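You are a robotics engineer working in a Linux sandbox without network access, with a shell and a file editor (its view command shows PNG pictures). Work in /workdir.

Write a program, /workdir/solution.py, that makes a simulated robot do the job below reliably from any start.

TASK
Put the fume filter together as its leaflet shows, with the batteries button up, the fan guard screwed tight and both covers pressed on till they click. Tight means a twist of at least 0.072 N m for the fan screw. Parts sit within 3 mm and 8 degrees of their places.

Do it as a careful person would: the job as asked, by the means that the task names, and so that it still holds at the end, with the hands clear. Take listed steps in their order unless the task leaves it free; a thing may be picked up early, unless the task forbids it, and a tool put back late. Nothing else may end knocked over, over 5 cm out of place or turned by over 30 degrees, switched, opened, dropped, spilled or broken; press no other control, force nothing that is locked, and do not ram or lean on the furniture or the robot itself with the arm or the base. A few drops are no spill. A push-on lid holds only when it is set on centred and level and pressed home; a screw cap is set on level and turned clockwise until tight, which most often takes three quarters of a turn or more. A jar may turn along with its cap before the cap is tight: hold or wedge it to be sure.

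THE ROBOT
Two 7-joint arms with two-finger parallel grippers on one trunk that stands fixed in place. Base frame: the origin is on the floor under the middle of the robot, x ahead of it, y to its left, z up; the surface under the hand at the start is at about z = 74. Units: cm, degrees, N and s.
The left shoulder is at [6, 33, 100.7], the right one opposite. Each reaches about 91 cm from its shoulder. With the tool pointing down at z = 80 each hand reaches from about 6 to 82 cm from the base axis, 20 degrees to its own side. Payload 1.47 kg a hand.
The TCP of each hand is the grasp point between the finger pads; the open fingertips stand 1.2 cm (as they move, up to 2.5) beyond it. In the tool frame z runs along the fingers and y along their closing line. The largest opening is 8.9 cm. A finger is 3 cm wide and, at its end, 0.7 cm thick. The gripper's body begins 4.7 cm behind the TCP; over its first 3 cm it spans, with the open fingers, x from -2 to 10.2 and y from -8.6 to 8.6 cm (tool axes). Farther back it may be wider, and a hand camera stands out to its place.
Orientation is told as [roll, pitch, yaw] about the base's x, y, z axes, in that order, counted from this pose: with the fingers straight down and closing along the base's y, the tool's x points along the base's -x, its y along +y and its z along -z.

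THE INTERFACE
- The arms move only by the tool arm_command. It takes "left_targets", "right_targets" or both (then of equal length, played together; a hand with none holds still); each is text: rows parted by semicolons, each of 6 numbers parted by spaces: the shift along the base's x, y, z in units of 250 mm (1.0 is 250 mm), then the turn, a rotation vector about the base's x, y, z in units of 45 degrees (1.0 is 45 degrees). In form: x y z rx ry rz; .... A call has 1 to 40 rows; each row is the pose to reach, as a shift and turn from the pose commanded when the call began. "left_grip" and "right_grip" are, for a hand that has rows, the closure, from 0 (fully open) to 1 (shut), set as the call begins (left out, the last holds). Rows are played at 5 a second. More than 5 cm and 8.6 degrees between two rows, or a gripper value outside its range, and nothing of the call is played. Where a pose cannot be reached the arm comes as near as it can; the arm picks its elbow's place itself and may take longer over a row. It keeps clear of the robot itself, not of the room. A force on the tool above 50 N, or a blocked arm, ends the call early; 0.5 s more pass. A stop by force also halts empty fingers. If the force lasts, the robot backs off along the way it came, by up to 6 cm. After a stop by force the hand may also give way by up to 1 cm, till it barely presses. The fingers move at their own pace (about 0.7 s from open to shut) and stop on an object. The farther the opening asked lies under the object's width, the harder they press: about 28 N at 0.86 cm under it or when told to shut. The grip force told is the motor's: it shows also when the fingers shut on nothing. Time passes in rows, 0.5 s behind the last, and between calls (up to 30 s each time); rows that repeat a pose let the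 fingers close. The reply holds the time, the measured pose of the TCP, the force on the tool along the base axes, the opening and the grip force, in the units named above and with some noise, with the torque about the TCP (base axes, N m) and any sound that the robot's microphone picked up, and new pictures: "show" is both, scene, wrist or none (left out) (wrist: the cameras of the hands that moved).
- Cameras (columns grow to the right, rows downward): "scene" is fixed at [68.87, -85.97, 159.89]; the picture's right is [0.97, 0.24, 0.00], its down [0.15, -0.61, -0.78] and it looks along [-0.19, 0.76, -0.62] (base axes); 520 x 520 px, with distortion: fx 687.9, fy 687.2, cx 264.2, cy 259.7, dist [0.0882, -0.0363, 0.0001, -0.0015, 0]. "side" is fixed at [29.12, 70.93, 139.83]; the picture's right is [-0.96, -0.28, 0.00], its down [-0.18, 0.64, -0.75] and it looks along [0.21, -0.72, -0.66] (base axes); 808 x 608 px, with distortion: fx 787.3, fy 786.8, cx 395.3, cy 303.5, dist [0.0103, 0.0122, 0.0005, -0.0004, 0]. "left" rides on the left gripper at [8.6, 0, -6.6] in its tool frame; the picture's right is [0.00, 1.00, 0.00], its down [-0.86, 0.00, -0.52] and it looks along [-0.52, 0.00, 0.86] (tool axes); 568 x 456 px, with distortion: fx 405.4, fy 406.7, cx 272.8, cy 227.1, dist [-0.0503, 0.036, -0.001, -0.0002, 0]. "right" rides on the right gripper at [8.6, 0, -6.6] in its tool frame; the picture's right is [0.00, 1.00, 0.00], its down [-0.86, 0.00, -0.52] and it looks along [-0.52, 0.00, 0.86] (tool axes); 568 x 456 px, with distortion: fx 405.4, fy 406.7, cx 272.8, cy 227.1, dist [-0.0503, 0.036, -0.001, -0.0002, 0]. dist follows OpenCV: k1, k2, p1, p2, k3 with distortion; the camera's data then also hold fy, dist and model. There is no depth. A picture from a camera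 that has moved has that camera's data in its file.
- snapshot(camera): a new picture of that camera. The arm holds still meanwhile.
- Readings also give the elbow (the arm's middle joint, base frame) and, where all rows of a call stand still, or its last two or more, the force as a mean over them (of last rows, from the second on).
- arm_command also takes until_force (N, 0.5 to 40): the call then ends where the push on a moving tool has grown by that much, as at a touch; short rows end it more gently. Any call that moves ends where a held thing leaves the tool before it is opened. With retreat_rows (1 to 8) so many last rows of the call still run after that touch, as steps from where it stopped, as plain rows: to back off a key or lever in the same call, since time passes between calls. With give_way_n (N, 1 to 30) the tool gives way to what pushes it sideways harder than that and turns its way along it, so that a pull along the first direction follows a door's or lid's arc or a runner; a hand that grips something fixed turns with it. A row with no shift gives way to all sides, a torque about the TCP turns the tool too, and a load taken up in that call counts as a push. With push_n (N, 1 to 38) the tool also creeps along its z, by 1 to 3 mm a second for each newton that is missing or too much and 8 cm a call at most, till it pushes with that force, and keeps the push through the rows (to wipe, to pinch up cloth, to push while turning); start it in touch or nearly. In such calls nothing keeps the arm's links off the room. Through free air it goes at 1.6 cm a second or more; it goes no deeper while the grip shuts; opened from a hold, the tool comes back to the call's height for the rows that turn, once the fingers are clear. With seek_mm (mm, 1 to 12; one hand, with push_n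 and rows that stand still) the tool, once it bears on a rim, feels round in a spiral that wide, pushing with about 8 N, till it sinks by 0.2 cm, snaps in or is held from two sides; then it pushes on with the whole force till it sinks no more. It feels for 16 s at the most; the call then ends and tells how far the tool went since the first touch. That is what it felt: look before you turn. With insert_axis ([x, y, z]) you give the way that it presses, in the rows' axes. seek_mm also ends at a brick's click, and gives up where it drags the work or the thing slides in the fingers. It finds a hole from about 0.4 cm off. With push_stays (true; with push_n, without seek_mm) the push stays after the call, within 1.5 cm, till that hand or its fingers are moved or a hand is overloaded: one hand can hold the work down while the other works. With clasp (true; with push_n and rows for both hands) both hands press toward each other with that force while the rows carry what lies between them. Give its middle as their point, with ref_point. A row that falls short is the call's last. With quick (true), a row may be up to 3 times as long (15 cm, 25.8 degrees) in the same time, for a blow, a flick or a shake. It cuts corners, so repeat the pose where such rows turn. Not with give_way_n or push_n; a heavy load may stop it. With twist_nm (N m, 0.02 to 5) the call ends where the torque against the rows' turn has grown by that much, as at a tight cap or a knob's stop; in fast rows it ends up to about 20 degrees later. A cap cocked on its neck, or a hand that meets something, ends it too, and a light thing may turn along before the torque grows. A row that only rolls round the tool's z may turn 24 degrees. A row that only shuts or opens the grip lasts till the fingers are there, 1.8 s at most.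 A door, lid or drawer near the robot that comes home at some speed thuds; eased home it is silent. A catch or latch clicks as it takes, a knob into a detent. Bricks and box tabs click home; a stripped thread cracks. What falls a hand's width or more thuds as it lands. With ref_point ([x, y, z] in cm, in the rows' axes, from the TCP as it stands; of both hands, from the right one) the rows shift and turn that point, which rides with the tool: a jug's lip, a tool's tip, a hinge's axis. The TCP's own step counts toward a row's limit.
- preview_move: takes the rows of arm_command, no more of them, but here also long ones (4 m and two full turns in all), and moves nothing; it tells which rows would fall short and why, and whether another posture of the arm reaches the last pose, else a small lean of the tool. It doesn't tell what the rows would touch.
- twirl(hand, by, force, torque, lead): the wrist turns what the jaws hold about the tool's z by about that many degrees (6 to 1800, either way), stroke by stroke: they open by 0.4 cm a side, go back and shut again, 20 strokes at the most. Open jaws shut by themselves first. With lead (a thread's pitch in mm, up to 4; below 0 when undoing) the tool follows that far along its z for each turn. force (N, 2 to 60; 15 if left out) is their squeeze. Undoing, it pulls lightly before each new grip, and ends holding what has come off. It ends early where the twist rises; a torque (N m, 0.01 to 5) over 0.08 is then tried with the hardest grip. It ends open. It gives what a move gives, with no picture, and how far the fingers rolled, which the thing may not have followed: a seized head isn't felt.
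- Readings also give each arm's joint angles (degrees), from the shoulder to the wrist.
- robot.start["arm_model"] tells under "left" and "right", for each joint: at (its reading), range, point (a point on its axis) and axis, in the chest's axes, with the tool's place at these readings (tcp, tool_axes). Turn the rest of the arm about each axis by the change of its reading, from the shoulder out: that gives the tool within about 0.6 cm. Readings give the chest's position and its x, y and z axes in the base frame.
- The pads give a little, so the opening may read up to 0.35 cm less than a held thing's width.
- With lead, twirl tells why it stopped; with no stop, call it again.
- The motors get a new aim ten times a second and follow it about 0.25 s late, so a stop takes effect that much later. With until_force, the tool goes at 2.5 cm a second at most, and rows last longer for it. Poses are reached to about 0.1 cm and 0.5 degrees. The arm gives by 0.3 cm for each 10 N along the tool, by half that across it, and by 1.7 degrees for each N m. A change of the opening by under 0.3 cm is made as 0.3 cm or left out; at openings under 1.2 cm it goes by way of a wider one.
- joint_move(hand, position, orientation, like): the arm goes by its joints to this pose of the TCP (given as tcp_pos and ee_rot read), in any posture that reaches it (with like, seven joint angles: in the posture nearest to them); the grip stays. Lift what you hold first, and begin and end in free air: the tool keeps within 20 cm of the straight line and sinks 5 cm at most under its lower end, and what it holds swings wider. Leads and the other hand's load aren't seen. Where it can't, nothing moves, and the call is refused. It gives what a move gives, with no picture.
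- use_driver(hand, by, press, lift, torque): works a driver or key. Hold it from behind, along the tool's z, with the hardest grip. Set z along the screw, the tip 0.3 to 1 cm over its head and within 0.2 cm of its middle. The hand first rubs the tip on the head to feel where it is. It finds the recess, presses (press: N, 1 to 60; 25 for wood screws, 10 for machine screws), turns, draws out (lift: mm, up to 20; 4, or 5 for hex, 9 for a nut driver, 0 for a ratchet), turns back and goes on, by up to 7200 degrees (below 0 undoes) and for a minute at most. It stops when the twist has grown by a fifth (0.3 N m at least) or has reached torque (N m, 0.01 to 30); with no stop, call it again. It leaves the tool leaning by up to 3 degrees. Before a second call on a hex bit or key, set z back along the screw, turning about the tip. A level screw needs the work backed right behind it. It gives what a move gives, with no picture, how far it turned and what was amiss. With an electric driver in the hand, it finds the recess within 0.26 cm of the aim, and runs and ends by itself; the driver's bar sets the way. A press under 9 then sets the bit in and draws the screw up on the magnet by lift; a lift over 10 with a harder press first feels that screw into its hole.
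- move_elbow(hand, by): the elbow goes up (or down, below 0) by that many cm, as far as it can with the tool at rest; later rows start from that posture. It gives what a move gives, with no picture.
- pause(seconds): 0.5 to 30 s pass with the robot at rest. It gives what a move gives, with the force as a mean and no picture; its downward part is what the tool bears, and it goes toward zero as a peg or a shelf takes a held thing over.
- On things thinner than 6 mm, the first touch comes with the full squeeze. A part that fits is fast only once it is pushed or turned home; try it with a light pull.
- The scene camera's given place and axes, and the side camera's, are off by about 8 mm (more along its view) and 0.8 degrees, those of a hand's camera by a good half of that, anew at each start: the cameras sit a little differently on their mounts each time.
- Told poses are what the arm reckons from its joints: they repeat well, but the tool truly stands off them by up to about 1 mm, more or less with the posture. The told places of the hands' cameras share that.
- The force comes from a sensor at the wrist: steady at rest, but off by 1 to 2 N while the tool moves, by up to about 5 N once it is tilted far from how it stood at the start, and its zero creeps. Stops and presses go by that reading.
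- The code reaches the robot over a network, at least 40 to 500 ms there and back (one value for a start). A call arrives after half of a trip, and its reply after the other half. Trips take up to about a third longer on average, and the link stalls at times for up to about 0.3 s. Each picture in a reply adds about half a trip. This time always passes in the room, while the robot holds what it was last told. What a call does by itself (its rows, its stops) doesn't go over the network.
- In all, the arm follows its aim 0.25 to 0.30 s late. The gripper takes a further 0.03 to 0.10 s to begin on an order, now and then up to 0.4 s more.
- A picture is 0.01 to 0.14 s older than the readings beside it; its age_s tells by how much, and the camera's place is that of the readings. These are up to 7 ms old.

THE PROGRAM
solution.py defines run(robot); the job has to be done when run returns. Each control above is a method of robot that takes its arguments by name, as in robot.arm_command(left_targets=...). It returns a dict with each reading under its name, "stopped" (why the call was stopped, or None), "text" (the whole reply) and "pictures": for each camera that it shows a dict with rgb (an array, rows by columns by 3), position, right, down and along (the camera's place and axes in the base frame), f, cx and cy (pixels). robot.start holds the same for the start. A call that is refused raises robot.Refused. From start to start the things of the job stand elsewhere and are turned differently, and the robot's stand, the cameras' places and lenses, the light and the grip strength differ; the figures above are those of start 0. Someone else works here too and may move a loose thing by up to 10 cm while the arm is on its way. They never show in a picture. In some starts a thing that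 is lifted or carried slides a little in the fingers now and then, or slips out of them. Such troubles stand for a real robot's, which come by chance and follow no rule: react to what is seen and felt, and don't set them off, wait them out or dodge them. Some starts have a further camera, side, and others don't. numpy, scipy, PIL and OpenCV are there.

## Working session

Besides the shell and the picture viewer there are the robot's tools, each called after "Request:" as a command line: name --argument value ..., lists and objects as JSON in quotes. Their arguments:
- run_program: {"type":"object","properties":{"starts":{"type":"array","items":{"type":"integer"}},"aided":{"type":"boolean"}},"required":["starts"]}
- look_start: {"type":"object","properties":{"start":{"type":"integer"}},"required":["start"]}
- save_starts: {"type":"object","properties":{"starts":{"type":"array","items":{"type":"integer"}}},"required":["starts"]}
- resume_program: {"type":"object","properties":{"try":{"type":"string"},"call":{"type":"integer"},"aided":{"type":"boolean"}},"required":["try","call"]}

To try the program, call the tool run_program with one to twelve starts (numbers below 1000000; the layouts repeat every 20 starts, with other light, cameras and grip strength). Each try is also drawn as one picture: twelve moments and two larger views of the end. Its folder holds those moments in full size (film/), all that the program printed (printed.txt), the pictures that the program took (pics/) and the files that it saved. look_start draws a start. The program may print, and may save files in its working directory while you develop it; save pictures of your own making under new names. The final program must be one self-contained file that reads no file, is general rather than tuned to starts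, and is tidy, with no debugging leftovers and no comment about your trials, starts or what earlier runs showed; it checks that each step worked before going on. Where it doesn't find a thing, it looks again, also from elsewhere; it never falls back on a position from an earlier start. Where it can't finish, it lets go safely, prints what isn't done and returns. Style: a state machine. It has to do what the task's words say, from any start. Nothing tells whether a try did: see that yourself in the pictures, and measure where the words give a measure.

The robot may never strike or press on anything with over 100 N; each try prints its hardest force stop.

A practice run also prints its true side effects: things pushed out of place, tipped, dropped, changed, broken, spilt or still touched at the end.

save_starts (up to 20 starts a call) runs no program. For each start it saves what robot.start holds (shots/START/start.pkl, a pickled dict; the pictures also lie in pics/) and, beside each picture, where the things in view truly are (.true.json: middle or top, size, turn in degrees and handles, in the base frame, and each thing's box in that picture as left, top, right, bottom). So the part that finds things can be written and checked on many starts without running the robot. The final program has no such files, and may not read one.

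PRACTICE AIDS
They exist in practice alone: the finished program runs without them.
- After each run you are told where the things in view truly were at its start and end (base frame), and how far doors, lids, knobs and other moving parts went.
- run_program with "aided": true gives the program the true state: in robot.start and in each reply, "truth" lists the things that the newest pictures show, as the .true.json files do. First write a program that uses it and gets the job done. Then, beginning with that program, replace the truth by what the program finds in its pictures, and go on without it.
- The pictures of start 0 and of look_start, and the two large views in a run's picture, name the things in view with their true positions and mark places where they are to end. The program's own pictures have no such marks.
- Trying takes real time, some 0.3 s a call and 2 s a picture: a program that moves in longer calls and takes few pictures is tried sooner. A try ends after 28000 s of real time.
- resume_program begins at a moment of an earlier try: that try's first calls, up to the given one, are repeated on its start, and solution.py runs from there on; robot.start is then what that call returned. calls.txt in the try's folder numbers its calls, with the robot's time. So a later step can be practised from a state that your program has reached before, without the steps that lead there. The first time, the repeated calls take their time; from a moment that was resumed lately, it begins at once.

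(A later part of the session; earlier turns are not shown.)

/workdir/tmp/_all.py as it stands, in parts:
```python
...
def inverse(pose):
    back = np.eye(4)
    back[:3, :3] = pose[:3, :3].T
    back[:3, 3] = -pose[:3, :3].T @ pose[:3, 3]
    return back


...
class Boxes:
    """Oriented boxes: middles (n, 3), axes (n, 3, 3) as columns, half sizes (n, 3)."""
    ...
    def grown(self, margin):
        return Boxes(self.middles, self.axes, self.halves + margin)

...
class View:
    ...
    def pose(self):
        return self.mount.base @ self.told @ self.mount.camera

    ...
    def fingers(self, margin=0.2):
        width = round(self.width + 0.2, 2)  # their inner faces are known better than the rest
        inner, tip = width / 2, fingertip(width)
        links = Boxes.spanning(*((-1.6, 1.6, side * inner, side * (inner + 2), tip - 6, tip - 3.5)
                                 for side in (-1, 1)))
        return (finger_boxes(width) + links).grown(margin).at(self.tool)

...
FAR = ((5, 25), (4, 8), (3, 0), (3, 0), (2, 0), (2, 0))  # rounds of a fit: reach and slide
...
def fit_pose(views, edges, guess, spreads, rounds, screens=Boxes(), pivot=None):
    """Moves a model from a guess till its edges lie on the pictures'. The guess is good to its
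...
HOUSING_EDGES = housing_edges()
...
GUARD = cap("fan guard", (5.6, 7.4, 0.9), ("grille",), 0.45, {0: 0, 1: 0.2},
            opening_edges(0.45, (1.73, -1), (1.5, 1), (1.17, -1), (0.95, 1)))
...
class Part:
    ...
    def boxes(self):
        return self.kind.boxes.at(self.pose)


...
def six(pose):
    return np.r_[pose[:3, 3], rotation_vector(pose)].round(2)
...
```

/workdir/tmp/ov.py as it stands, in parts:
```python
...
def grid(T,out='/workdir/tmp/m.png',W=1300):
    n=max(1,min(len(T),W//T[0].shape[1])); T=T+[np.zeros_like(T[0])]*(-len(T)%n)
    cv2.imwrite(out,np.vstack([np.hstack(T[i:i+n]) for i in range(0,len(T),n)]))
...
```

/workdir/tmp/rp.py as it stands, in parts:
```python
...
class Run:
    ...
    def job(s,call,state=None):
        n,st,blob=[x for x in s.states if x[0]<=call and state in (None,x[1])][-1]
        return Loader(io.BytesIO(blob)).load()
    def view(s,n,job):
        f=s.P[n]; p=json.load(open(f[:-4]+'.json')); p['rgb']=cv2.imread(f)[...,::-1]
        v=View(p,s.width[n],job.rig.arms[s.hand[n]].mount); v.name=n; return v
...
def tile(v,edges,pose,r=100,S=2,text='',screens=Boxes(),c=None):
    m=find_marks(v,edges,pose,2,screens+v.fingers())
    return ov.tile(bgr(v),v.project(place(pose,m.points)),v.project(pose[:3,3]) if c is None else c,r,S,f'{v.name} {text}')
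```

View /workdir/tmp/m.png

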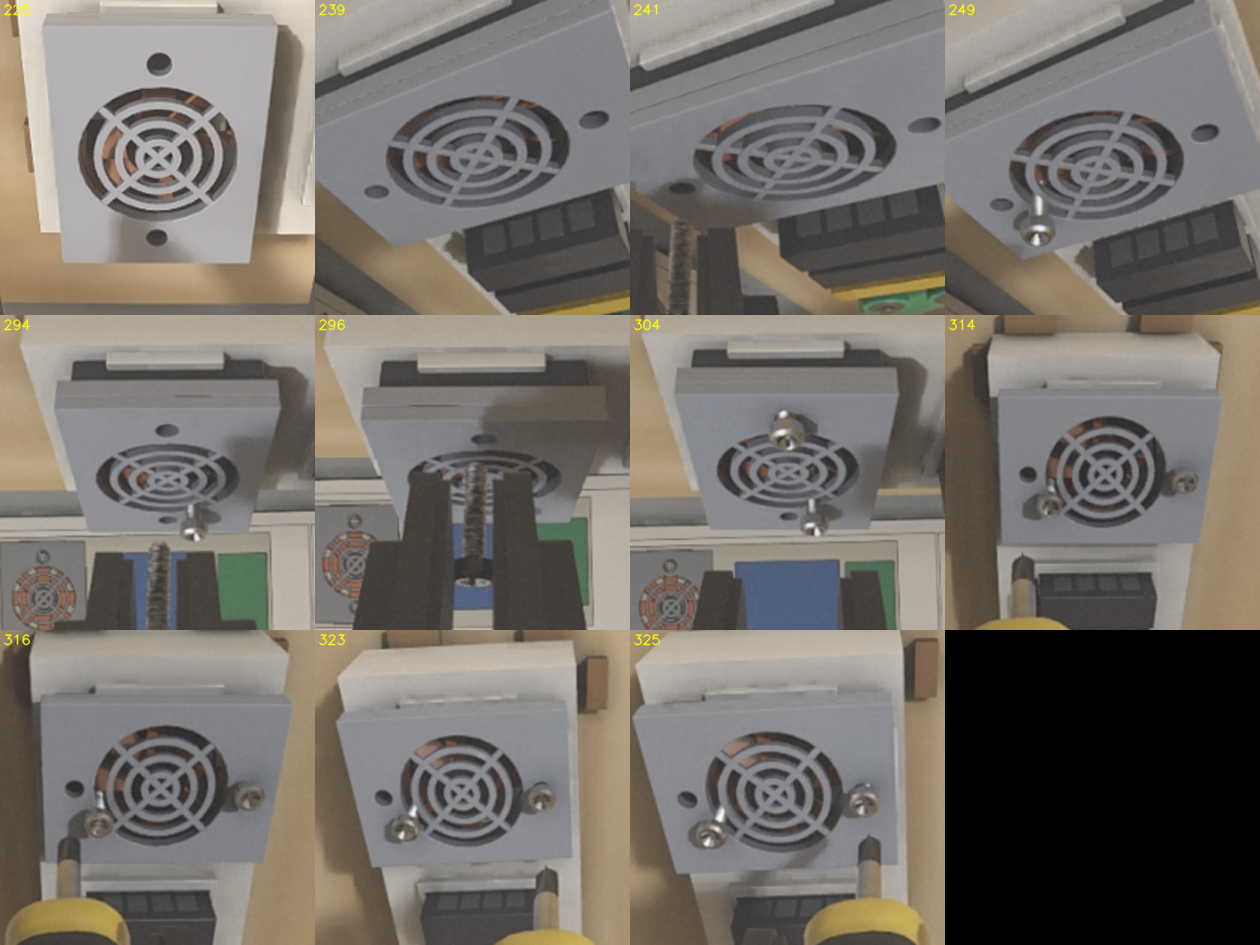

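```bash
cd /workdir/tmp && cat > t_g.py <<'EOF'
from rp import *
R=Run('023_start24'); job=R.job(225); w=job.world; H=w.housing.copy()
guard=[p for p in w.parts if p.kind is GUARD][0]; T=[]
for n in (225,229,239,241,249,252,255,275,294,296,304,314,316,323,325,345):
    v=R.view(n,job)
    f=fit_pose([v],GUARD.edges,guard.pose,(1,1,.03,.2,.2,2),FAR,v.fingers())
    scr=sum((p.boxes.grown(.1) for p in w.parts),Boxes())
    h=fit_pose([v],HOUSING_EDGES,H,(1,1,1e-3,1e-3,1e-3,1.7),FAR,scr)
    print(n,R.hand[n],'guard',(f.pose[:3,3]-guard.pose[:3,3]).round(2),round(six(inverse(guard.pose)@f.pose)[5],1),round(f.share,2),f.count,'housing',(h.pose[:3,3]-H[:3,3]).round(2),round(six(inverse(H)@h.pose)[5],1),round(h.share,2),h.count)
    if n in (239,241,249,294): T.append(tile(v,GUARD.edges,guard.pose,150,2,'nominal'))
ov.grid(T)
EOF
OMP_NUM_THREADS=1 timeout 300 python3 t_g.py; grep -n "#23[89]\|#24[0-9]" ../runs/023_start24/log.txt | cut -c1-250
```

```text
225 right guard [-0.01 -0.01 -0.02] -0.1 0.98 348 housing [ 0.01 -0.04 -0.  ] -0.2 0.98 112
229 left guard [0. 0. 0.] 0.0 0.0 0 housing [0. 0. 0.] 0.0 0.0 0
239 left guard [-0.06  0.03  0.01] -0.1 0.99 356 housing [-0.03 -0.07 -0.  ] -0.2 0.95 154
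241 left guard [-0.08  0.03  0.03] -0.1 0.96 348 housing [-0.04 -0.07  0.  ] -0.2 0.95 126
249 left guard [0.28 0.27 0.03] 0.1 0.9 356 housing [0.18 0.18 0.  ] -0.1 0.83 155
252 left guard [ 0.31  0.17 -0.01] 0.1 0.98 148 housing [-0.65  0.96 -0.  ] -1.1 0.38 67
255 left guard [ 0.37  0.25 -0.01] -0.2 0.99 137 housing [ 0.27 -0.65 -0.  ] 0.1 0.77 62
275 left guard [0. 0. 0.] 0.0 0.0 0 housing [0.25 0.21 0.  ] 0.1 0.74 41
294 left guard [0.34 0.22 0.01] -0.0 0.96 332 housing [0.26 0.19 0.  ] 0.4 0.79 79
296 left guard [0.38 0.24 0.04] 0.1 0.82 165 housing [ 0.32  0.18 -0.  ] 0.3 0.92 72
304 left guard [ 0.35  0.15 -0.01] -0.6 0.91 348 housing [ 0.25  0.19 -0.  ] 0.5 0.81 83
314 left guard [ 0.23  0.21 -0.01] -0.5 0.93 356 housing [ 0.25 -0.48  0.  ] 0.2 0.52 198
316 left guard [ 0.24  0.2  -0.  ] -0.6 0.92 356 housing [ 0.26 -0.52  0.  ] 0.2 0.46 183
323 left guard [0.7  0.37 0.04] 0.8 0.59 356 housing [ 0.57 -0.59  0.  ] 1.6 0.37 169
325 left guard [0.74 0.39 0.06] 1.5 0.53 356 housing [ 0.6  -0.68  0.  ] 1.4 0.31 165
358:  #238 t=419.2 l arm_comma n=19 {} p=[63.25, 0.32, 87.45] r=[-0.1, -28.1, 60.0] f=[-1.2, -0.2, 0.5] w=0.88 j=[46, 47, -11, 68, -21, 71, -75]  
359:  #239 look left
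360:  #240 t=421.1 l arm_comma n=3 {'until_force': 5} p=[63.27, 0.35, 84.91] r=[-0.1, -28.0, 60.0] f=[-0.8, -0.4, 0.5] w=0.88 j=[45, 48, -11, 69, -21, 68, -73]  
361:  #241 look left
365:  #242 t=422.4 l arm_comma n=1 {} p=[63.14, 0.3, 84.73] r=[-0.1, -28.0, 60.0] f=[-0.5, -0.3, 0.7] w=0.88 j=[46, 48, -11, 69, -21, 68, -73]  
366:  #243 t=423.3 l arm_comma n=1 {} p=[63.15, 0.39, 84.5] r=[-0.1, -28.0, 60.0] f=[-0.1, -0.2, 0.4] w=0.88 j=[45, 48, -11, 70, -21, 68, -73]  
367:  #244 t=424.2 l arm_comma n=1 {} p=[63.15, 0.31, 84.4] r=[0.0, -27.2, 60.1] f=[-0.5, -0.1, 0.7] w=0.88 j=[45, 48, -11, 70, -21, 68, -74]  
369:  #245 t=425.8 l arm_comma n=3 {'until_force': 2} p=[63.19, 0.31, 83.19] r=[0.0, -27.2, 60.1] f=[-0.7, 0.1, 1.0] w=0.88 j=[45, 49, -10, 70, -21, 66, -73]  row 3 (left hand): the force on the tool changed by as much as was asked 
370:  #246 t=426.7 l arm_comma n=1 {'until_force': 2} p=[63.06, 0.36, 83.21] r=[-0.2, -27.3, 60.1] f=[0.0, -0.3, 2.2] w=0.88 j=[45, 49, -11, 71, -21, 66, -73]  
372:  #247 t=428.1 l arm_comma n=1 {'grip': 0.798} p=[63.04, 0.28, 83.24] r=[-0.2, -27.4, 60.1] f=[-0.5, -0.9, 4.4] w=1.76 j=[45, 49, -11, 70, -21, 66, -73]  
373:  #248 t=429.4 l arm_comma n=3 {} p=[62.95, 0.43, 88.0] r=[0.0, -27.4, 60.0] f=[-1.1, 0.0, 0.3] w=1.76 j=[45, 46, -10, 68, -21, 71, -75]  
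375:  #249 look leftTraceback (most recent call last):
  File "/workdir/tmp/t_g.py", line 5, in <module>
    v=R.view(n,job)
  File "/workdir/tmp/rp.py", line 23, in view
    f=s.P[n]; p=json.load(open(f[:-4]+'.json')); p['rgb']=cv2.imread(f)[...,::-1]
      ~~~^^^
KeyError: 345
```

View /workdir/tmp/m.png

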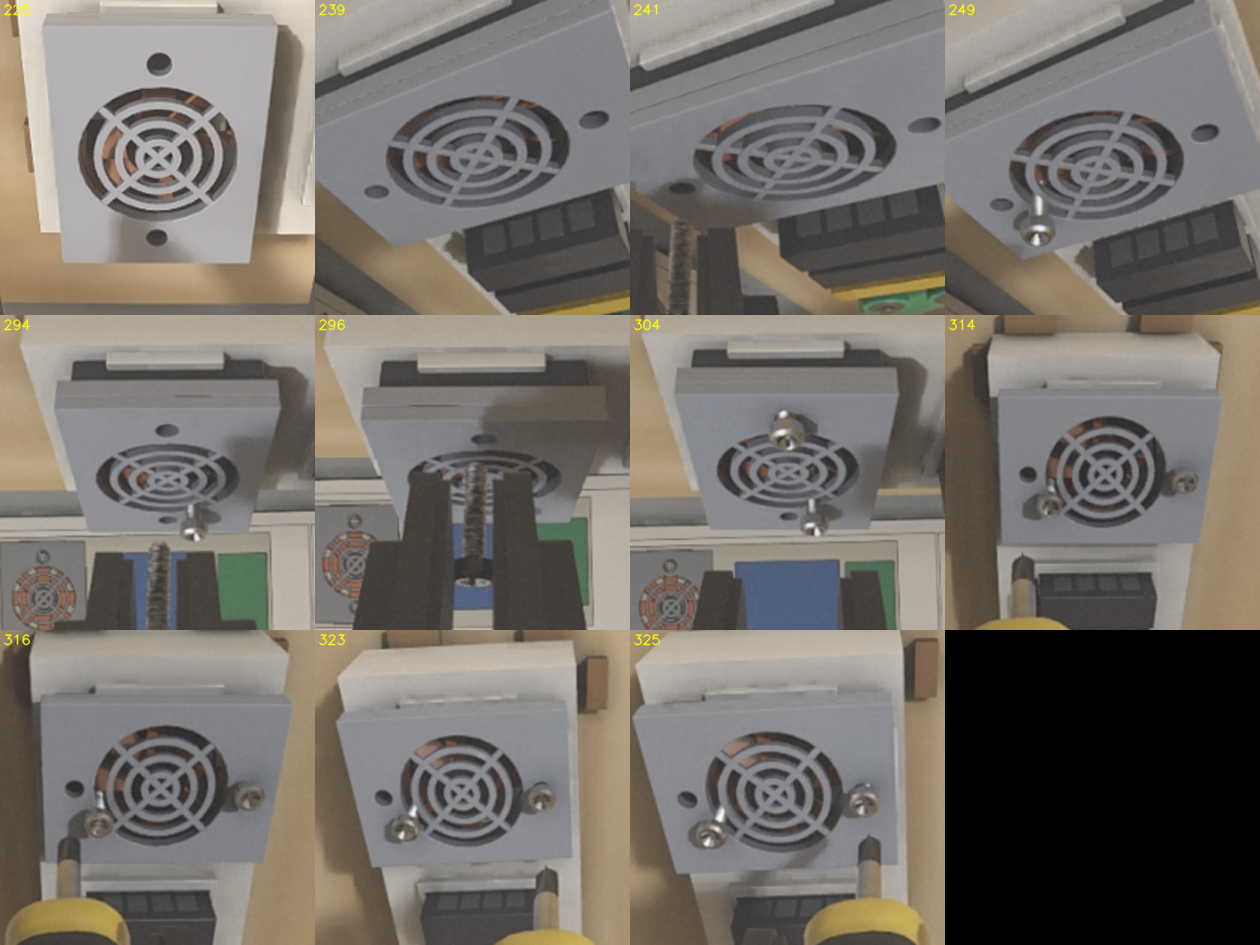

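```bash
cd /workdir && cat src/b_robot_model.py && grep " t=.* r " runs/023_start33/log.txt | head -52 | sed 's/ arm_comma//; s/ f=\[[^]]*\]//; s/ w=[0-9.]*//; s/ t=[0-9.]*//' | cut -c1-150
```

```text
# --------------------------------------------------------------------------- the robot's shape

HANDS = ("right", "left")
SIDE = {"right": -1.0, "left": 1.0}
OPEN = 8.89
LENS = frame((-0.5158, 0, 0.8567), (-0.8567, 0, -0.5158), (8.6, 0, -6.6))  # camera in the tool
UPPER_ARM, FOREARM, WRIST_OFFSET, WRIST_TO_TCP = (5.25, 29.3), (-7.75, 34.25), 7.6, 24.7
JOINT_RANGE = np.array([[-170, 170], [-110, 112], [-170, 170], [32, 170],
                        [-170, 170], [14, 165], [-168, 168]])
ARM_BASES = Boxes.spanning((-2, 14, 25, 41, 60, 108), (-2, 14, -41, -25, 60, 108), (-12, 14, -45, 45, 0, 75))


def fingertip(width):
    """How far the fingertips stand beyond the TCP at an opening."""
    return math.sqrt(5.5 ** 2 - (width / 2 - 0.9) ** 2) - 3.0


@functools.lru_cache(maxsize=256)
def finger_boxes(width):
    tip, inner = fingertip(width), width / 2
    boxes = Boxes()
    for side in (-1, 1):
        boxes += Boxes.spanning(
            (-1.55, 1.55, side * inner, side * (inner + 0.72), tip - 1.2, tip),
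            (-1.6, 1.6, side * inner, side * (inner + 1.35), tip - 4.4, tip - 1.2))
    return boxes


@functools.lru_cache(maxsize=256)
def hand_boxes(width):
    """The fingers' links, the gripper's body and the camera, in the tool frame."""
    tip, inner = fingertip(width), width / 2
    boxes = Boxes()
    for side in (-1, 1):
        boxes += Boxes.bar((0, side * (inner + 0.7), tip - 3.9),
                           (0, side * (inner + 3.0), tip - 6.6), 1.0, 1.6)
    return (boxes + Boxes.bar((3, 0, -12.8), (8.5, 0, -8.8), 0.7, 0.7, Y)
            + Boxes.spanning((-2.6, 2.6, -5.4, 5.4, -7.7, -4.7), (-3.8, 3.8, -5.4, 5.4, -19, -7.7),
                             (-6.1, -3.0, -2.5, 2.5, -12.3, -7.8))
            + Boxes.spanning((-1.5, 1.5, -1.3, 1.3, -3.0, 0.0)).at(LENS))


def posture(hand, tool):
    """Joint angles with the elbow up and the arm's joints in the room; None out of reach."""
    mirror = np.diag([1.0, -SIDE[hand], 1.0, 1.0])
    tool = mirror @ tool @ mirror
    shoulder, way = np.array([6.0, -33.0, 100.7]), tool[:3, 2]
    flange = tool[:3, 3] - WRIST_TO_TCP * way - shoulder
    upper, fore = math.hypot(*UPPER_ARM), math.hypot(*FOREARM)
    forearm = unit([flange[0], flange[1], -0.3 * np.linalg.norm(flange)])
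    for _ in range(12):
        wrist = flange - WRIST_OFFSET * unit(forearm - forearm @ way * way)
        span = min(np.linalg.norm(wrist), upper + fore - 1e-6)
        bend = math.acos(max(-1.0, (span ** 2 - upper ** 2 - fore ** 2) / (2 * upper * fore)))
        swing = math.atan2(wrist[1], wrist[0])
        lean = (math.atan2(math.hypot(*wrist[:2]), wrist[2])
                - math.atan2(fore * math.sin(bend), upper + fore * math.cos(bend)))
        pitch = lean + bend - math.atan2(*FOREARM)
        out = np.array([math.cos(swing), math.sin(swing), 0.0])
        forearm = unit(0.4 * forearm + math.sin(pitch) * out + math.cos(pitch) * Z)
    swing, pitch, lift = np.degrees([swing, pitch, lean - math.atan2(*UPPER_ARM)])
    rest = (turn(Y, -pitch) @ turn(Z, -swing) @ tool @ turn(Z, 180))[:3, :3]
    angles = np.r_[swing, lift, 0.0, pitch - lift, np.degrees(
        [math.atan2(rest[1, 2], rest[0, 2]), math.acos(min(1.0, rest[2, 2])),
         math.atan2(rest[2, 1], -rest[2, 0])])]
    if (angles < JOINT_RANGE[:, 0]).any() or (angles > JOINT_RANGE[:, 1]).any():
        return None
    elbow = upper * (math.sin(lean) * out + math.cos(lean) * Z)
    return angles, place(mirror, shoulder + np.array([elbow, wrist, flange]))


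def arm_boxes(joints, tool):
    """Forearm and wrist, from the elbow, the wrist's middle and the last joint."""
    elbow, wrist, flange = joints
    across = np.cross(flange - wrist, tool[:3, 2])
    return (Boxes.bar(elbow, wrist, 5.5, 5.5, across)
            + Boxes.bar(wrist - 4.5 * unit(flange - wrist), flange, 4.8, 7.0, across)
            + Boxes.bar(flange - 4 * tool[:3, 2], flange + 7 * tool[:3, 2], 4.2, 4.2, across))


def forward(hand, angles):
    """The tool's pose and the arm's joints, as posture gives them, at these joint angles."""
    mirror = np.diag([1.0, -SIDE[hand], 1.0, 1.0])
    elbow = (shift(6, -33, 100.7) @ turn(Z, angles[0]) @ turn(Y, angles[1]) @ turn(Z, angles[2])
             @ shift(UPPER_ARM[0], 0, UPPER_ARM[1]) @ turn(Y, angles[3]))
    wrist = elbow @ shift(FOREARM[0], 0, FOREARM[1]) @ turn(Z, angles[4]) @ turn(Y, angles[5])
    flange = wrist @ shift(x=-WRIST_OFFSET)
    tool = flange @ turn(Z, angles[6] + 180) @ shift(z=WRIST_TO_TCP)
    return mirror @ tool @ mirror, place(mirror, [p[:3, 3] for p in (elbow, wrist, flange)])


def facing(hand, yaw, pitch=0.0):
    """The tool pointing down, turned inward by yaw; at a pitch of 31 its camera looks down."""
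    return turn(Z, SIDE[hand] * yaw) @ turn(Y, pitch) @ DOWN


def aimed_at(attitude, point, away):
    """The tool's pose, in this attitude, whose camera sees a point from so far away."""
    camera = placed_at(attitude, (0, 0, 0)) @ LENS
    return placed_at(attitude, point - away * camera[:3, 2] - camera[:3, 3])


  #3 r n=1 {'grip': 0.0} p=[38.67, -6.41, 107.13] r=[0.0, -0.1, 0.0] j=[38, -11, 2, 112, 0, 79, -141]  
  #4 r joint_mov n=1 {} p=[27.97, -50.03, 105.02] r=[0.1, 0.1, -60.1] j=[-136, 72, 138, 133, -41, 108, -106]  
  #5 r joint_mov n=1 {} p=[54.98, -9.93, 100.44] r=[-0.1, 31.1, -89.8] j=[-55, 20, 77, 110, 11, 54, -76]  
  #7 r n=5 {} p=[56.13, 4.09, 96.42] r=[0.0, 31.0, -90.1] j=[-20, 32, 59, 101, -2, 44, -58]  
  #9 r n=14 {} p=[54.44, 7.99, 89.0] r=[-0.3, 0.0, 0.1] j=[7, 48, 52, 77, -38, 73, -120]  
  #11 r n=13 {} p=[56.23, 8.67, 87.32] r=[-0.2, 0.0, -90.0] j=[16, 47, 37, 72, -28, 70, -36]  
  #13 r n=6 {} p=[56.17, 3.94, 87.4] r=[-0.1, 31.1, -90.0] j=[-19, 42, 57, 106, -11, 34, -56]  
  #15 r n=14 {} p=[55.1, 7.99, 89.16] r=[-0.1, 14.9, 179.7] j=[29, 30, 16, 93, -24, 49, 58]  
  #17 r n=14 {} p=[56.15, 7.35, 87.31] r=[0.0, 0.3, 89.9] j=[36, 39, 4, 77, -3, 64, 130]  
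  #19 r n=30 {} p=[27.99, -50.03, 104.98] r=[0.0, -0.2, -60.0] j=[20, -55, -36, 136, -29, 93, -124]  
  #45 r n=17 {} p=[60.47, 1.55, 92.77] r=[0.1, 31.1, -89.8] j=[48, 31, -30, 92, 52, 60, -94]  
  #47 r n=5 {} p=[60.48, -12.5, 92.79] r=[0.2, 31.1, -89.7] j=[40, 24, -35, 102, 50, 65, -107]  
  #49 r n=5 {} p=[60.46, -26.52, 92.76] r=[0.2, 31.1, -89.8] j=[30, 24, -40, 102, 48, 74, -120]  
  #51 r n=6 {} p=[43.43, -26.44, 92.73] r=[0.2, 31.1, -89.7] j=[34, -16, -38, 141, 26, 56, -108]  
  #53 r n=5 {} p=[43.41, -12.38, 92.78] r=[0.2, 31.1, -89.7] j=[44, -12, -26, 140, 35, 46, -96]  
  #55 r n=5 {} p=[43.47, 1.57, 92.81] r=[0.2, 31.1, -89.7] j=[52, 1, -16, 130, 43, 38, -86]  
  #57 r n=15 {} p=[28.0, -49.99, 104.99] r=[0.2, 0.0, -60.0] j=[17, -53, -34, 136, -27, 92, -126]  
  #78 r n=16 {} p=[64.38, -12.38, 84.94] r=[0.0, 0.0, 0.1] j=[42, 39, -30, 86, 21, 60, -173]  
  #80 r n=13 {} p=[65.63, -11.15, 85.02] r=[0.1, 0.1, -89.8] j=[51, 48, -45, 80, 35, 66, -89]  
  #82 r n=9 {} p=[65.57, -19.55, 84.27] r=[0.2, 49.7, -89.9] j=[17, 42, -26, 91, 70, 77, -130]  
  #84 r n=17 {} p=[65.12, -12.29, 84.97] r=[0.0, 10.0, -179.9] j=[65, 47, -57, 95, 45, 53, -6]  
  #86 r n=18 {} p=[27.93, -49.9, 104.94] r=[0.0, 0.1, -60.1] j=[131, 41, -172, 138, 5, 83, -164]  
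  #96 r n=1 {'grip': 0.595} p=[27.97, -49.93, 104.96] r=[0.0, 0.1, -60.1] j=[132, 40, -173, 138, 5, 83, -163]  
  #97 r n=15 {} p=[51.66, -6.51, 87.66] r=[0.0, 0.0, -54.8] j=[159, -29, -122, 110, -29, 57, -75]  
  #99 r n=7 {'until_force': 4} p=[51.65, -6.4, 81.63] r=[0.0, 0.0, -54.8] j=[162, -35, -126, 112, -36, 51, -70]  
  #101 r n=1 {'until_force': 4} p=[51.78, -6.55, 81.22] r=[0.0, 0.0, -54.8] j=[162, -36, -127, 112, -37, 51, -70]  
  #102 r n=1 {'grip': 0.899} p=[51.77, -6.54, 81.23] r=[0.0, 0.0, -54.8] j=[162, -36, -127, 112, -37, 51, -70]  
  #103 r n=2 {} p=[51.73, -6.56, 84.21] r=[0.0, 0.0, -54.8] j=[160, -33, -123, 111, -34, 54, -72]  
  #104 r n=9 {} p=[55.52, 6.74, 88.46] r=[0.0, 0.0, -58.3] j=[176, -75, -90, 74, -75, 94, -51]  
  #105 r n=18 {} p=[27.95, -50.04, 105.0] r=[-0.1, 0.1, -59.6] j=[78, -97, -33, 128, -52, 137, -81]  
  #107 r n=19 {} p=[44.44, 7.33, 85.22] r=[0.3, 0.1, -60.0] j=[167, -69, -93, 100, -70, 83, -34]  
  #109 r n=3 {'until_force': 5} p=[44.46, 7.38, 82.72] r=[0.3, 0.2, -60.0] j=[167, -70, -95, 101, -72, 81, -34]  
  #111 r n=1 {'until_force': 3} p=[44.47, 7.36, 82.07] r=[0.3, 0.1, -60.0] j=[167, -71, -96, 101, -72, 80, -34]  
  #112 r n=3 {'until_force': 2} p=[44.46, 7.35, 81.26] r=[0.3, 0.2, -60.0] j=[168, -71, -97, 102, -73, 80, -34]  row 3 (right hand): the force on the 
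  #113 r n=1 {'until_force': 2} p=[44.48, 7.34, 81.26] r=[0.2, 0.1, -60.0] j=[168, -71, -97, 101, -73, 80, -34]  row 1 (right hand): the force on the 
  #114 r n=1 {'grip': 0.708} p=[44.47, 7.34, 81.26] r=[0.2, 0.1, -60.0] j=[168, -71, -97, 101, -73, 80, -34]  
  #115 r n=3 {} p=[44.48, 7.32, 86.29] r=[0.2, 0.1, -60.0] j=[167, -67, -93, 100, -68, 84, -35]  
  #116 r n=10 {} p=[43.29, 7.46, 87.15] r=[-0.1, -0.1, 0.2] j=[167, -71, -88, 101, -71, 88, -93]  
  #118 r n=13 {} p=[44.5, 8.68, 87.18] r=[-0.2, -0.2, -89.8] j=[170, -64, -96, 96, -64, 83, -6]  
  #120 r n=10 {} p=[44.45, 0.85, 84.6] r=[0.1, 50.0, -89.9] j=[124, -95, -97, 132, -83, 40, -21]  
  #122 r n=18 {} p=[44.0, 7.45, 87.24] r=[-0.2, 9.9, -179.9] j=[167, -49, -102, 108, -62, 68, 87]  
  #124 r n=1 {'grip': 0.595} p=[43.99, 7.44, 87.23] r=[-0.2, 9.8, -179.8] j=[167, -49, -102, 108, -62, 68, 87]  
  #125 r n=3 {} p=[44.48, 7.48, 87.67] r=[-0.2, -0.2, -177.3] j=[169, -54, -102, 100, -55, 75, 77]  
  #127 r n=7 {'until_force': 4} p=[44.39, 7.41, 81.65] r=[-0.2, -0.1, -177.3] j=[170, -58, -107, 102, -60, 69, 79]  
  #129 r n=1 {'until_force': 4} p=[44.37, 7.45, 81.23] r=[-0.2, -0.1, -177.3] j=[171, -58, -108, 102, -60, 68, 79]  
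  #130 r n=1 {'grip': 0.899} p=[44.37, 7.45, 81.21] r=[-0.2, -0.1, -177.3] j=[171, -58, -108, 102, -60, 68, 79]  
  #131 r n=2 {} p=[44.39, 7.48, 84.19] r=[0.2, -0.1, -177.3] j=[170, -56, -105, 101, -57, 71, 78]  
  #132 r n=7 {} p=[48.74, 9.87, 88.21] r=[-0.1, 0.0, -178.0] j=[175, -72, -91, 84, -72, 91, 78]  
  #133 r n=18 {} p=[28.0, -50.01, 105.03] r=[-0.3, -0.1, -60.2] j=[97, -106, -23, 125, -53, 152, -66]  
  #135 r n=19 {} p=[44.41, 7.49, 85.24] r=[0.1, -0.1, -60.1] j=[169, -85, -81, 99, -84, 98, -31]  
  #137 r n=3 {'until_force': 5} p=[44.44, 7.49, 82.72] r=[0.1, -0.1, -60.1] j=[168, -88, -82, 100, -86, 97, -31]  
  #139 r n=1 {'until_force': 3} p=[44.45, 7.5, 82.03] r=[0.1, -0.1, -60.1] j=[168, -88, -83, 100, -87, 96, -31]  
```

```bash
cd /workdir && grep -n "#12[789] \|#13[0-9] " runs/023_start20/log.txt | grep " t=" | sed 's/ arm_comma//; s/ f=\[[^]]*\]//' | cut -c1-190; sed -n 134,139p runs/023_start20/calls.txt | cut -c1-600; grep -l move_elbow runs/*/calls.txt; python3 - <<'EOF'
import re,glob,numpy as np
for f in sorted(glob.glob('/workdir/runs/02[23]*/log.txt')):
    for h in 'lr':
        J=np.array([eval(m.group(1)) for l in open(f) for m in [re.search(r' t=\S+ '+h+r' .* j=(\[[^]]*\])',l)] if m])
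        print(f[14:26],h,len(J),'j3 pct',np.percentile(J[:,2],[0,10,50,90,100]).round(),'j2<0',(J[:,1]<0).mean().round(2))
EOF
```

```text
172:  #127 t=258.0 l n=19 {} p=[27.87, 50.04, 104.98] r=[-0.3, -0.2, 59.9] w=0.96 j=[-26, -41, -8, 138, -5, 83, -152]  
173:  #128 t=259.3 r n=1 {'grip': 0.595} p=[27.93, -49.99, 104.96] r=[0.1, -0.1, -60.1] w=3.64 j=[39, -68, -41, 134, -39, 104, -110]  
174:  #129 t=263.6 r n=18 {} p=[41.15, 9.51, 84.35] r=[0.2, 44.9, -28.3] w=3.64 j=[170, -61, -116, 91, -10, 70, -103]  
177:  #131 t=267.6 r n=8 {'until_force': 4} p=[37.21, 11.6, 78.31] r=[0.2, 44.9, -28.3] w=3.64 j=[173, -64, -120, 97, -12, 59, -103]  
180:  #133 t=268.8 r n=1 {'until_force': 4} p=[37.22, 11.81, 77.9] r=[-0.4, 45.1, -28.2] w=3.64 j=[174, -65, -120, 96, -12, 60, -103]  
182:  #134 t=269.9 r n=1 {'grip': 0.899} p=[37.24, 11.82, 77.9] r=[-0.3, 45.1, -28.2] w=1.76 j=[174, -65, -120, 96, -12, 60, -103]  
183:  #135 t=271.0 r n=2 {} p=[37.31, 11.78, 80.95] r=[-0.3, 45.0, -28.2] w=1.76 j=[173, -63, -117, 96, -11, 62, -101]  
185:  #136 t=272.9 r n=20 {} p=[37.45, 10.06, 84.87] r=[-19.7, 30.2, -39.4] w=1.76 j=[176, -80, -94, 82, -45, 94, -68]  
186:  #137 t=273.8 r n=1 {} p=[37.45, 10.04, 85.52] r=[-19.7, 30.3, -39.4] w=1.76 j=[176, -80, -93, 82, -44, 94, -68]  
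187:  #138 t=275.6 r n=17 {} p=[34.97, -5.07, 90.44] r=[-8.1, 25.8, -41.4] w=0.92 j=[136, -78, -79, 122, -48, 87, -61]  row 5 (right hand): the held thing left the tool {'heard': 'thud'}
191:  #139 t=277.9 r n=8 {} p=[32.55, -4.55, 84.69] r=[-0.1, -0.2, 0.0] w=0.92 j=[140, -74, -80, 137, -72, 85, -82]  
134 269.9 s arm_command
135 271.0 s arm_command
136 272.9 s arm_command
137 273.8 s arm_command
138 275.6 s arm_command
139 277.9 s arm_command
runs/010_start4/calls.txt
runs/011_start4/calls.txt
runs/012_start4/calls.txt
022_start0/l l 193 j3 pct [-118.  -33.   50.  115.  140.] j2<0 0.52
022_start0/l r 110 j3 pct [-54. -40. -28. -13. 138.] j2<0 0.08
022_start13/ l 186 j3 pct [-46. -32.  12.  75. 150.] j2<0 0.15
022_start13/ r 124 j3 pct [-133. -100.  -40.    3.  138.] j2<0 0.53
022_start4/l l 250 j3 pct [-39. -16.   6.  50. 139.] j2<0 0.05
022_start4/l r 54 j3 pct [-36. -28.   2.  45. 138.] j2<0 0.15
022_start9/l l 262 j3 pct [-97. -47.  32. 123. 153.] j2<0 0.39
022_start9/l r 238 j3 pct [-128.  -49.  -12.   33.  138.] j2<0 0.35
023_start20/ l 102 j3 pct [-110.  -58.    0.  134.  139.] j2<0 0.43
023_start20/ r 60 j3 pct [-120.  -95.  -26.   23.  138.] j2<0 0.55
023_start24/ l 210 j3 pct [-45.  -2.  36.  58. 138.] j2<0 0.02
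023_start24/ r 308 j3 pct [-126. -110.  -97.  -84.  138.] j2<0 0.94
023_start33/ l 32 j3 pct [-46.  32.  78. 138. 150.] j2<0 0.16
023_start33/ r 156 j3 pct [-173. -107.  -84.  -24.  138.] j2<0 0.88
```

```bash
cd /workdir && grep -h move_elbow runs/01[012]_start4/calls.txt; ls runs/010_start4 runs/011_start4; grep -h -i -B1 -A1 "elbow" runs/01[012]_start4/{log,printed}.txt 2>/dev/null | cut -c1-250 | head -30; grep -n "elbow" tmp/exp1.py tmp/run[123].py tmp/base.py | head
```

```text
146 257.5 s move_elbow
146 257.5 s move_elbow
146 257.5 s move_elbow
runs/010_start4:
calls.txt
film
film.png
log.txt
pics
printed.txt
solution.py
state_172.pkl
state_184.pkl

runs/011_start4:
calls.txt
film
film.png
log.txt
pics
printed.txt
solution.py
left_joint angles: [144.9, -44.1, -120.8, 120.7, 6.7, 32.7, -94.2]
left_elbow: [26.79, 42.21, 119.91]
right_tcp_pos: [27.96, -49.97, 104.98]
--
right_joint angles: [50.8, -76.8, -41.4, 132.0, -44.3, 113.1, -101.3]
right_elbow: [-8.8, -56.61, 111.22]
chest position: [-0.0, -0.01, 100.71]
```

```bash
cd /workdir && cat src/a_geometry.py src/e_calibration.py
```

```text
# --------------------------------------------------------------------------- geometry
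# A pose is a 4 x 4 matrix. Lengths are in cm, angles in degrees.

X, Y, Z = np.eye(3)


def unit(v):
    v = np.asarray(v, float)
    return v / np.maximum(np.linalg.norm(v, axis=-1, keepdims=True), 1e-12)


def shift(x=0.0, y=0.0, z=0.0):
    pose = np.eye(4)
    pose[:3, 3] = x, y, z
    return pose


def turn(axis, degrees):
    pose = np.eye(4)
    pose[:3, :3] = cv2.Rodrigues(unit(axis) * math.radians(degrees))[0]
    return pose


def nudge(step):
    """The pose of six numbers: a shift and a rotation vector."""
    pose = shift(*step[:3])
    pose[:3, :3] = cv2.Rodrigues(np.radians(step[3:]))[0]
    return pose


def rotation_vector(matrix):
    return Rotation.from_matrix(matrix[:3, :3]).as_rotvec(degrees=True)


def inverse(pose):
    back = np.eye(4)
    back[:3, :3] = pose[:3, :3].T
    back[:3, 3] = -pose[:3, :3].T @ pose[:3, 3]
    return back


def place(pose, points):
    return np.asarray(points, float) @ pose[:3, :3].T + pose[:3, 3]


def placed_at(pose, point):
    """The same orientation at another point."""
    moved = pose.copy()
    moved[:3, 3] = point
    return moved


def raised(pose, height):
    return shift(z=height) @ pose


def frame(z_axis, y_hint, origin=(0, 0, 0)):
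    z_axis = unit(z_axis)
    x_axis = unit(np.cross(y_hint, z_axis))
    pose = shift(*origin)
    pose[:3, :3] = np.column_stack([x_axis, np.cross(z_axis, x_axis), z_axis])
    return pose


def angle_between(a, b):
    return math.degrees(math.acos(np.clip(np.dot(unit(a), unit(b)), -1.0, 1.0)))


def distance(pose_a, pose_b):
    return float(np.linalg.norm(pose_a[:3, 3] - pose_b[:3, 3]))


def swivel(pose_a, pose_b):
    """The angle between the orientations of two poses."""
    return math.degrees(math.acos(np.clip(((pose_a[:3, :3] * pose_b[:3, :3]).sum() - 1) / 2, -1, 1)))


def compass(count):
    """Level unit vectors, evenly spread."""
    angles = np.linspace(0, 2 * np.pi, count, endpoint=False)
    return np.c_[np.cos(angles), np.sin(angles), np.zeros(count)]


DOWN = turn(Y, 180)  # the tool at roll, pitch and yaw zero
CUBE = np.array(list(itertools.product((-1.0, 1.0), repeat=3)))


class Boxes:
    """Oriented boxes: middles (n, 3), axes (n, 3, 3) as columns, half sizes (n, 3)."""

    def __init__(self, middles=(), axes=(), halves=()):
        self.middles = np.reshape(middles, (-1, 3)).astype(float)
        self.axes = np.reshape(axes, (-1, 3, 3)).astype(float)
        self.halves = np.reshape(halves, (-1, 3)).astype(float)

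    @classmethod
    def spanning(cls, *spans):
        """Boxes along the axes, each given as (x0, x1, y0, y1, z0, z1)."""
        ends = np.reshape(spans, (-1, 3, 2))
        return cls(ends.mean(2), [np.eye(3)] * len(ends), np.abs(np.diff(ends)) / 2)

    @classmethod
    def bar(cls, start, end, half_width, half_depth, side=X):
        """A box from one point to another, half_depth thick toward side."""
        axes = frame(np.subtract(end, start), side)[:3, :3]
        length = np.linalg.norm(np.subtract(end, start))
        return cls(np.add(start, end) / 2, axes, (half_width, half_depth, length / 2))

    @classmethod
    def rod(cls, radius, low, high):
        """A six-sided prism round the z axis."""
        slab = cls.spanning((-radius, radius, -0.5 * radius, 0.5 * radius, low, high))
        return slab + slab.at(turn(Z, 60)) + slab.at(turn(Z, 120))

    def __add__(self, other):
        return Boxes(np.r_[self.middles, other.middles], np.r_[self.axes, other.axes],
                     np.r_[self.halves, other.halves])

    def at(self, pose):
        return Boxes(place(pose, self.middles), pose[:3, :3] @ self.axes, self.halves)

    def grown(self, margin):
        return Boxes(self.middles, self.axes, self.halves + margin)

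    def corners(self):
        return self.middles[:, None] + (CUBE * self.halves[:, None]) @ self.axes.swapaxes(1, 2)

    def gap(self, other, far=3.0):
        """The least distance to the other boxes, up to far; below zero where they overlap."""
        apart = other.middles[None] - self.middles[:, None]
        spans = [np.abs(b.axes) @ b.halves[..., None] for b in (self, other)]
        near = (np.abs(apart) < spans[0][:, None, :, 0] + spans[1][None, :, :, 0] + far).all(2)
        mine, theirs = np.nonzero(near)
        if not len(mine):
            return far
        a, b = self.axes[mine].swapaxes(1, 2), other.axes[theirs].swapaxes(1, 2)
        crossed = unit(np.cross(a[:, :, None], b[:, None]).reshape(-1, 9, 3) + 1e-9)
        tests = np.concatenate([a, b, crossed], 1)
        gaps = (np.abs(tests @ apart[mine, theirs][..., None])
                - np.abs(tests @ self.axes[mine]) @ self.halves[mine][..., None]
                - np.abs(tests @ other.axes[theirs]) @ other.halves[theirs][..., None])
        return min(far, float(gaps.max(1).min()))

    def hide(self, eye, points):
        """Which points lie behind or in one of the boxes, as seen from eye."""
        if not len(self.middles) or not len(points):
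            return np.zeros(len(points), bool)
        origin = (eye - self.middles)[:, None] @ self.axes
        ray = (points - eye)[None] @ self.axes
        ray = np.where(np.abs(ray) < 1e-9, 1e-9, ray)
        one, two = (-self.halves[:, None] - origin) / ray, (self.halves[:, None] - origin) / ray
        enter, leave = np.minimum(one, two).max(2), np.maximum(one, two).min(2)
        return ((enter < leave) & (enter < 1) & (leave > 0)).any(0)


# --------------------------------------------------------------------------- calibration

def finger_edges():
    """The outline of the open fingers as the hand's camera sees it, in the tool frame."""
    edges = Edges()
    for side in (-1, 1):
        for start, end, dark in FINGER_OUTLINE:
            start, end = (np.add(p, (0, OPEN / 2, fingertip(OPEN))) * (1, side, 1) for p in (start, end))
            edges += Edges.line(start, end, X, -Z, dark * (1, side, 1), 0.1)
    return edges


FINGER_OUTLINE = (((-1.1, 0, -0.095), (1.1, 0, -0.095), -Z), ((-1.48, 0, -0.4), (-1.48, 0, -3.0), X),
                  ((1.6, 0.675, -0.4), (1.6, 0.675, -1.7), -Y), ((1.45, 0.2, -0.082), (1.45, 0.7, -0.082), -Z))
FINGER_EDGES = finger_edges()


def plan_view(view, pose, half_size, scale):
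    """A view laid flat on the xy plane of a pose, and where that shows something."""
    xs, ys = (np.arange(-half, half + 1e-6, 1 / scale) for half in half_size)
    points = place(pose, np.stack([*np.meshgrid(xs, ys), np.zeros((len(ys), len(xs)))], -1))
    pixels = view.project(points)
    return view.sample(pixels, view.soft), view.inside(pixels) & (view.sample(pixels, view.free) > 0)


def spot_housing(view):
    """The housing's rough pose in a view and how well it matches, from 0 to 1."""
    scale, half = 5, 34
    middle = view.on_level(view.centre, DECK)[0]
    picture, shown = plan_view(view, shift(*middle), (half, half), scale)
    shade = np.log(picture[..., 2] + 10)
    shade = np.where(shown, shade, np.median(shade[shown])).astype(np.float32)
    x, y = np.meshgrid(np.arange(-50, 51) / scale, np.arange(-24, 25) / scale)
    pattern = np.where((np.abs(x) < 9.2) & (np.abs(y) < 4), 1.0, 0.5)
    pattern[(np.hypot(x - FAN_X, y) < 2) | (np.hypot(x - WELL_X, np.abs(y) - WELL_Y) < 0.94)] = 0.2
    for slot_x, width in SLOTS:
        pattern[(np.abs(x - slot_x) < width / 2) & (np.abs(y) < SLOT_LENGTH / 2)] = 0.0
    pattern = cv2.GaussianBlur(pattern.astype(np.float32), (0, 0), 0.8)
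    grain = np.random.default_rng(0).normal(0, 0.03, shade.shape).astype(np.float32)
    best = (None, 0.0)
    for yaw in range(0, 360, 5):
        spin = cv2.getRotationMatrix2D((half * scale, half * scale), yaw, 1)
        turned = cv2.warpAffine(shade, spin, shade.shape, borderMode=cv2.BORDER_REPLICATE) + grain
        _, match, _, (column, row) = cv2.minMaxLoc(
            cv2.matchTemplate(turned, pattern, cv2.TM_CCOEFF_NORMED))
        if match > best[1]:
            offset = shift((column + 50) / scale - half, (row + 24) / scale - half)
            best = (shift(*middle) @ turn(Z, yaw) @ offset, match)
    return best


def mark_housing(view, housing):
    """The housing's edges in a view whose camera may sit well off its told place."""
    guesses = [view.pose @ nudge((0, 0, depth, 0, 0, roll)) @ inverse(view.pose) @ housing
               for depth in (-0.7, 0, 0.7) for roll in (-1, 0, 1)]
    fits = [fit_pose([view], HOUSING_EDGES, guess, (3,) * 6, FAR, view.fingers(0.6)) for guess in guesses]
    return max(fits, key=lambda fit: fit.share)


def calibrate(views, housing):
    """Sets one hand's mount from its views of the housing and of its own open fingers.
    Returns the housing's pose, or None where too few views show it."""
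    mount = views[0].mount
    fits = [mark_housing(view, housing) for view in views]
    seen = [fit.marks[0] for fit in fits if fit.share > 0.75 and fit.count > 200]
    if len(seen) < 4:
        return None

    spreads = np.ravel([(0.6,) * 6, (0.1, 0.1, 0.04, 0.03, 0.03, 0.1), (2, 2, 1, 0.1, 0.1, 3)]
                       + [(0.04,) * 3 + (0.08,) * 3] * len(seen))

    def errors(values, fingers):
        camera, tool, pose, *wobbles = (nudge(step) for step in values.reshape(-1, 6))
        return np.concatenate(
            [marks.errors(housing @ pose, marks.view.told @ camera @ wobble)
             for marks, wobble in zip(seen, wobbles)]
            + [marks.errors(inverse(LENS) @ tool, camera) for marks in fingers])

    def improved(values, scale, fingers):
        weights = np.concatenate([marks.weights for marks in seen + fingers])
        values = values + robust_solve(lambda more: errors(values + more, fingers),
                                       weights, spreads, scale, values)
        mount.camera, mount.tool = nudge(values[:6]), nudge(values[6:12])
        return values

    values = np.zeros(len(spreads))
    for scale in (100, 20, 3, 1):
        values = improved(values, scale, [])
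    for reach, slide in ((8, 16), (8, 0), (5, 0), (3, 0), (2, 0)):
        fingers = [find_marks(view, FINGER_EDGES, view.tool, reach, Boxes(), slide) for view in views]
        values = improved(values, 0.7 * reach, fingers)
    deck = place(housing, [[(x, y, 0) for x in range(-8, 3) for y in (-3.3, 3.3)]])
    mount.white = np.median([marks.view.sample(marks.view.project(deck), marks.view.tint)[0]
                             for marks in seen], (0, 1))
    return housing @ nudge(values[12:18])


def spot_leaflet(views, housing):
    """The pose of the leaflet's foot: the first long edge behind the board. None if there is none."""
    scale, half, found = 10, (36, 3), []
    for yaw in np.arange(-4, 4.1, 0.5):
        strip = housing @ shift(0, 15, TABLE_TOP) @ turn(Z, yaw)
        steps = shown = 0
        for view in views:
            picture, seen = plan_view(view, strip, half, scale)
            shade, seen = np.log(picture.mean(2) + 4), seen[3:] & seen[:-3]
            steps, shown = steps + seen * np.clip(shade[3:] - shade[:-3], -0.15, 0.15), shown + seen
        runs = ndimage.uniform_filter1d(steps / np.maximum(shown, 1), int(LEAFLET_WIDTH * scale), 1, mode="constant")
        runs *= np.linspace(1.25, 0.75, len(runs))[:, None]
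        row, column = np.unravel_index(runs.argmax(), runs.shape)
        found.append((runs.max(), strip @ shift(column / scale - half[0], (row + 1.5) / scale - half[1])))
    strength, foot = max(found, key=lambda entry: entry[0])
    return foot @ turn(X, LEAFLET_SLOPE) if strength > 0.03 else None
```

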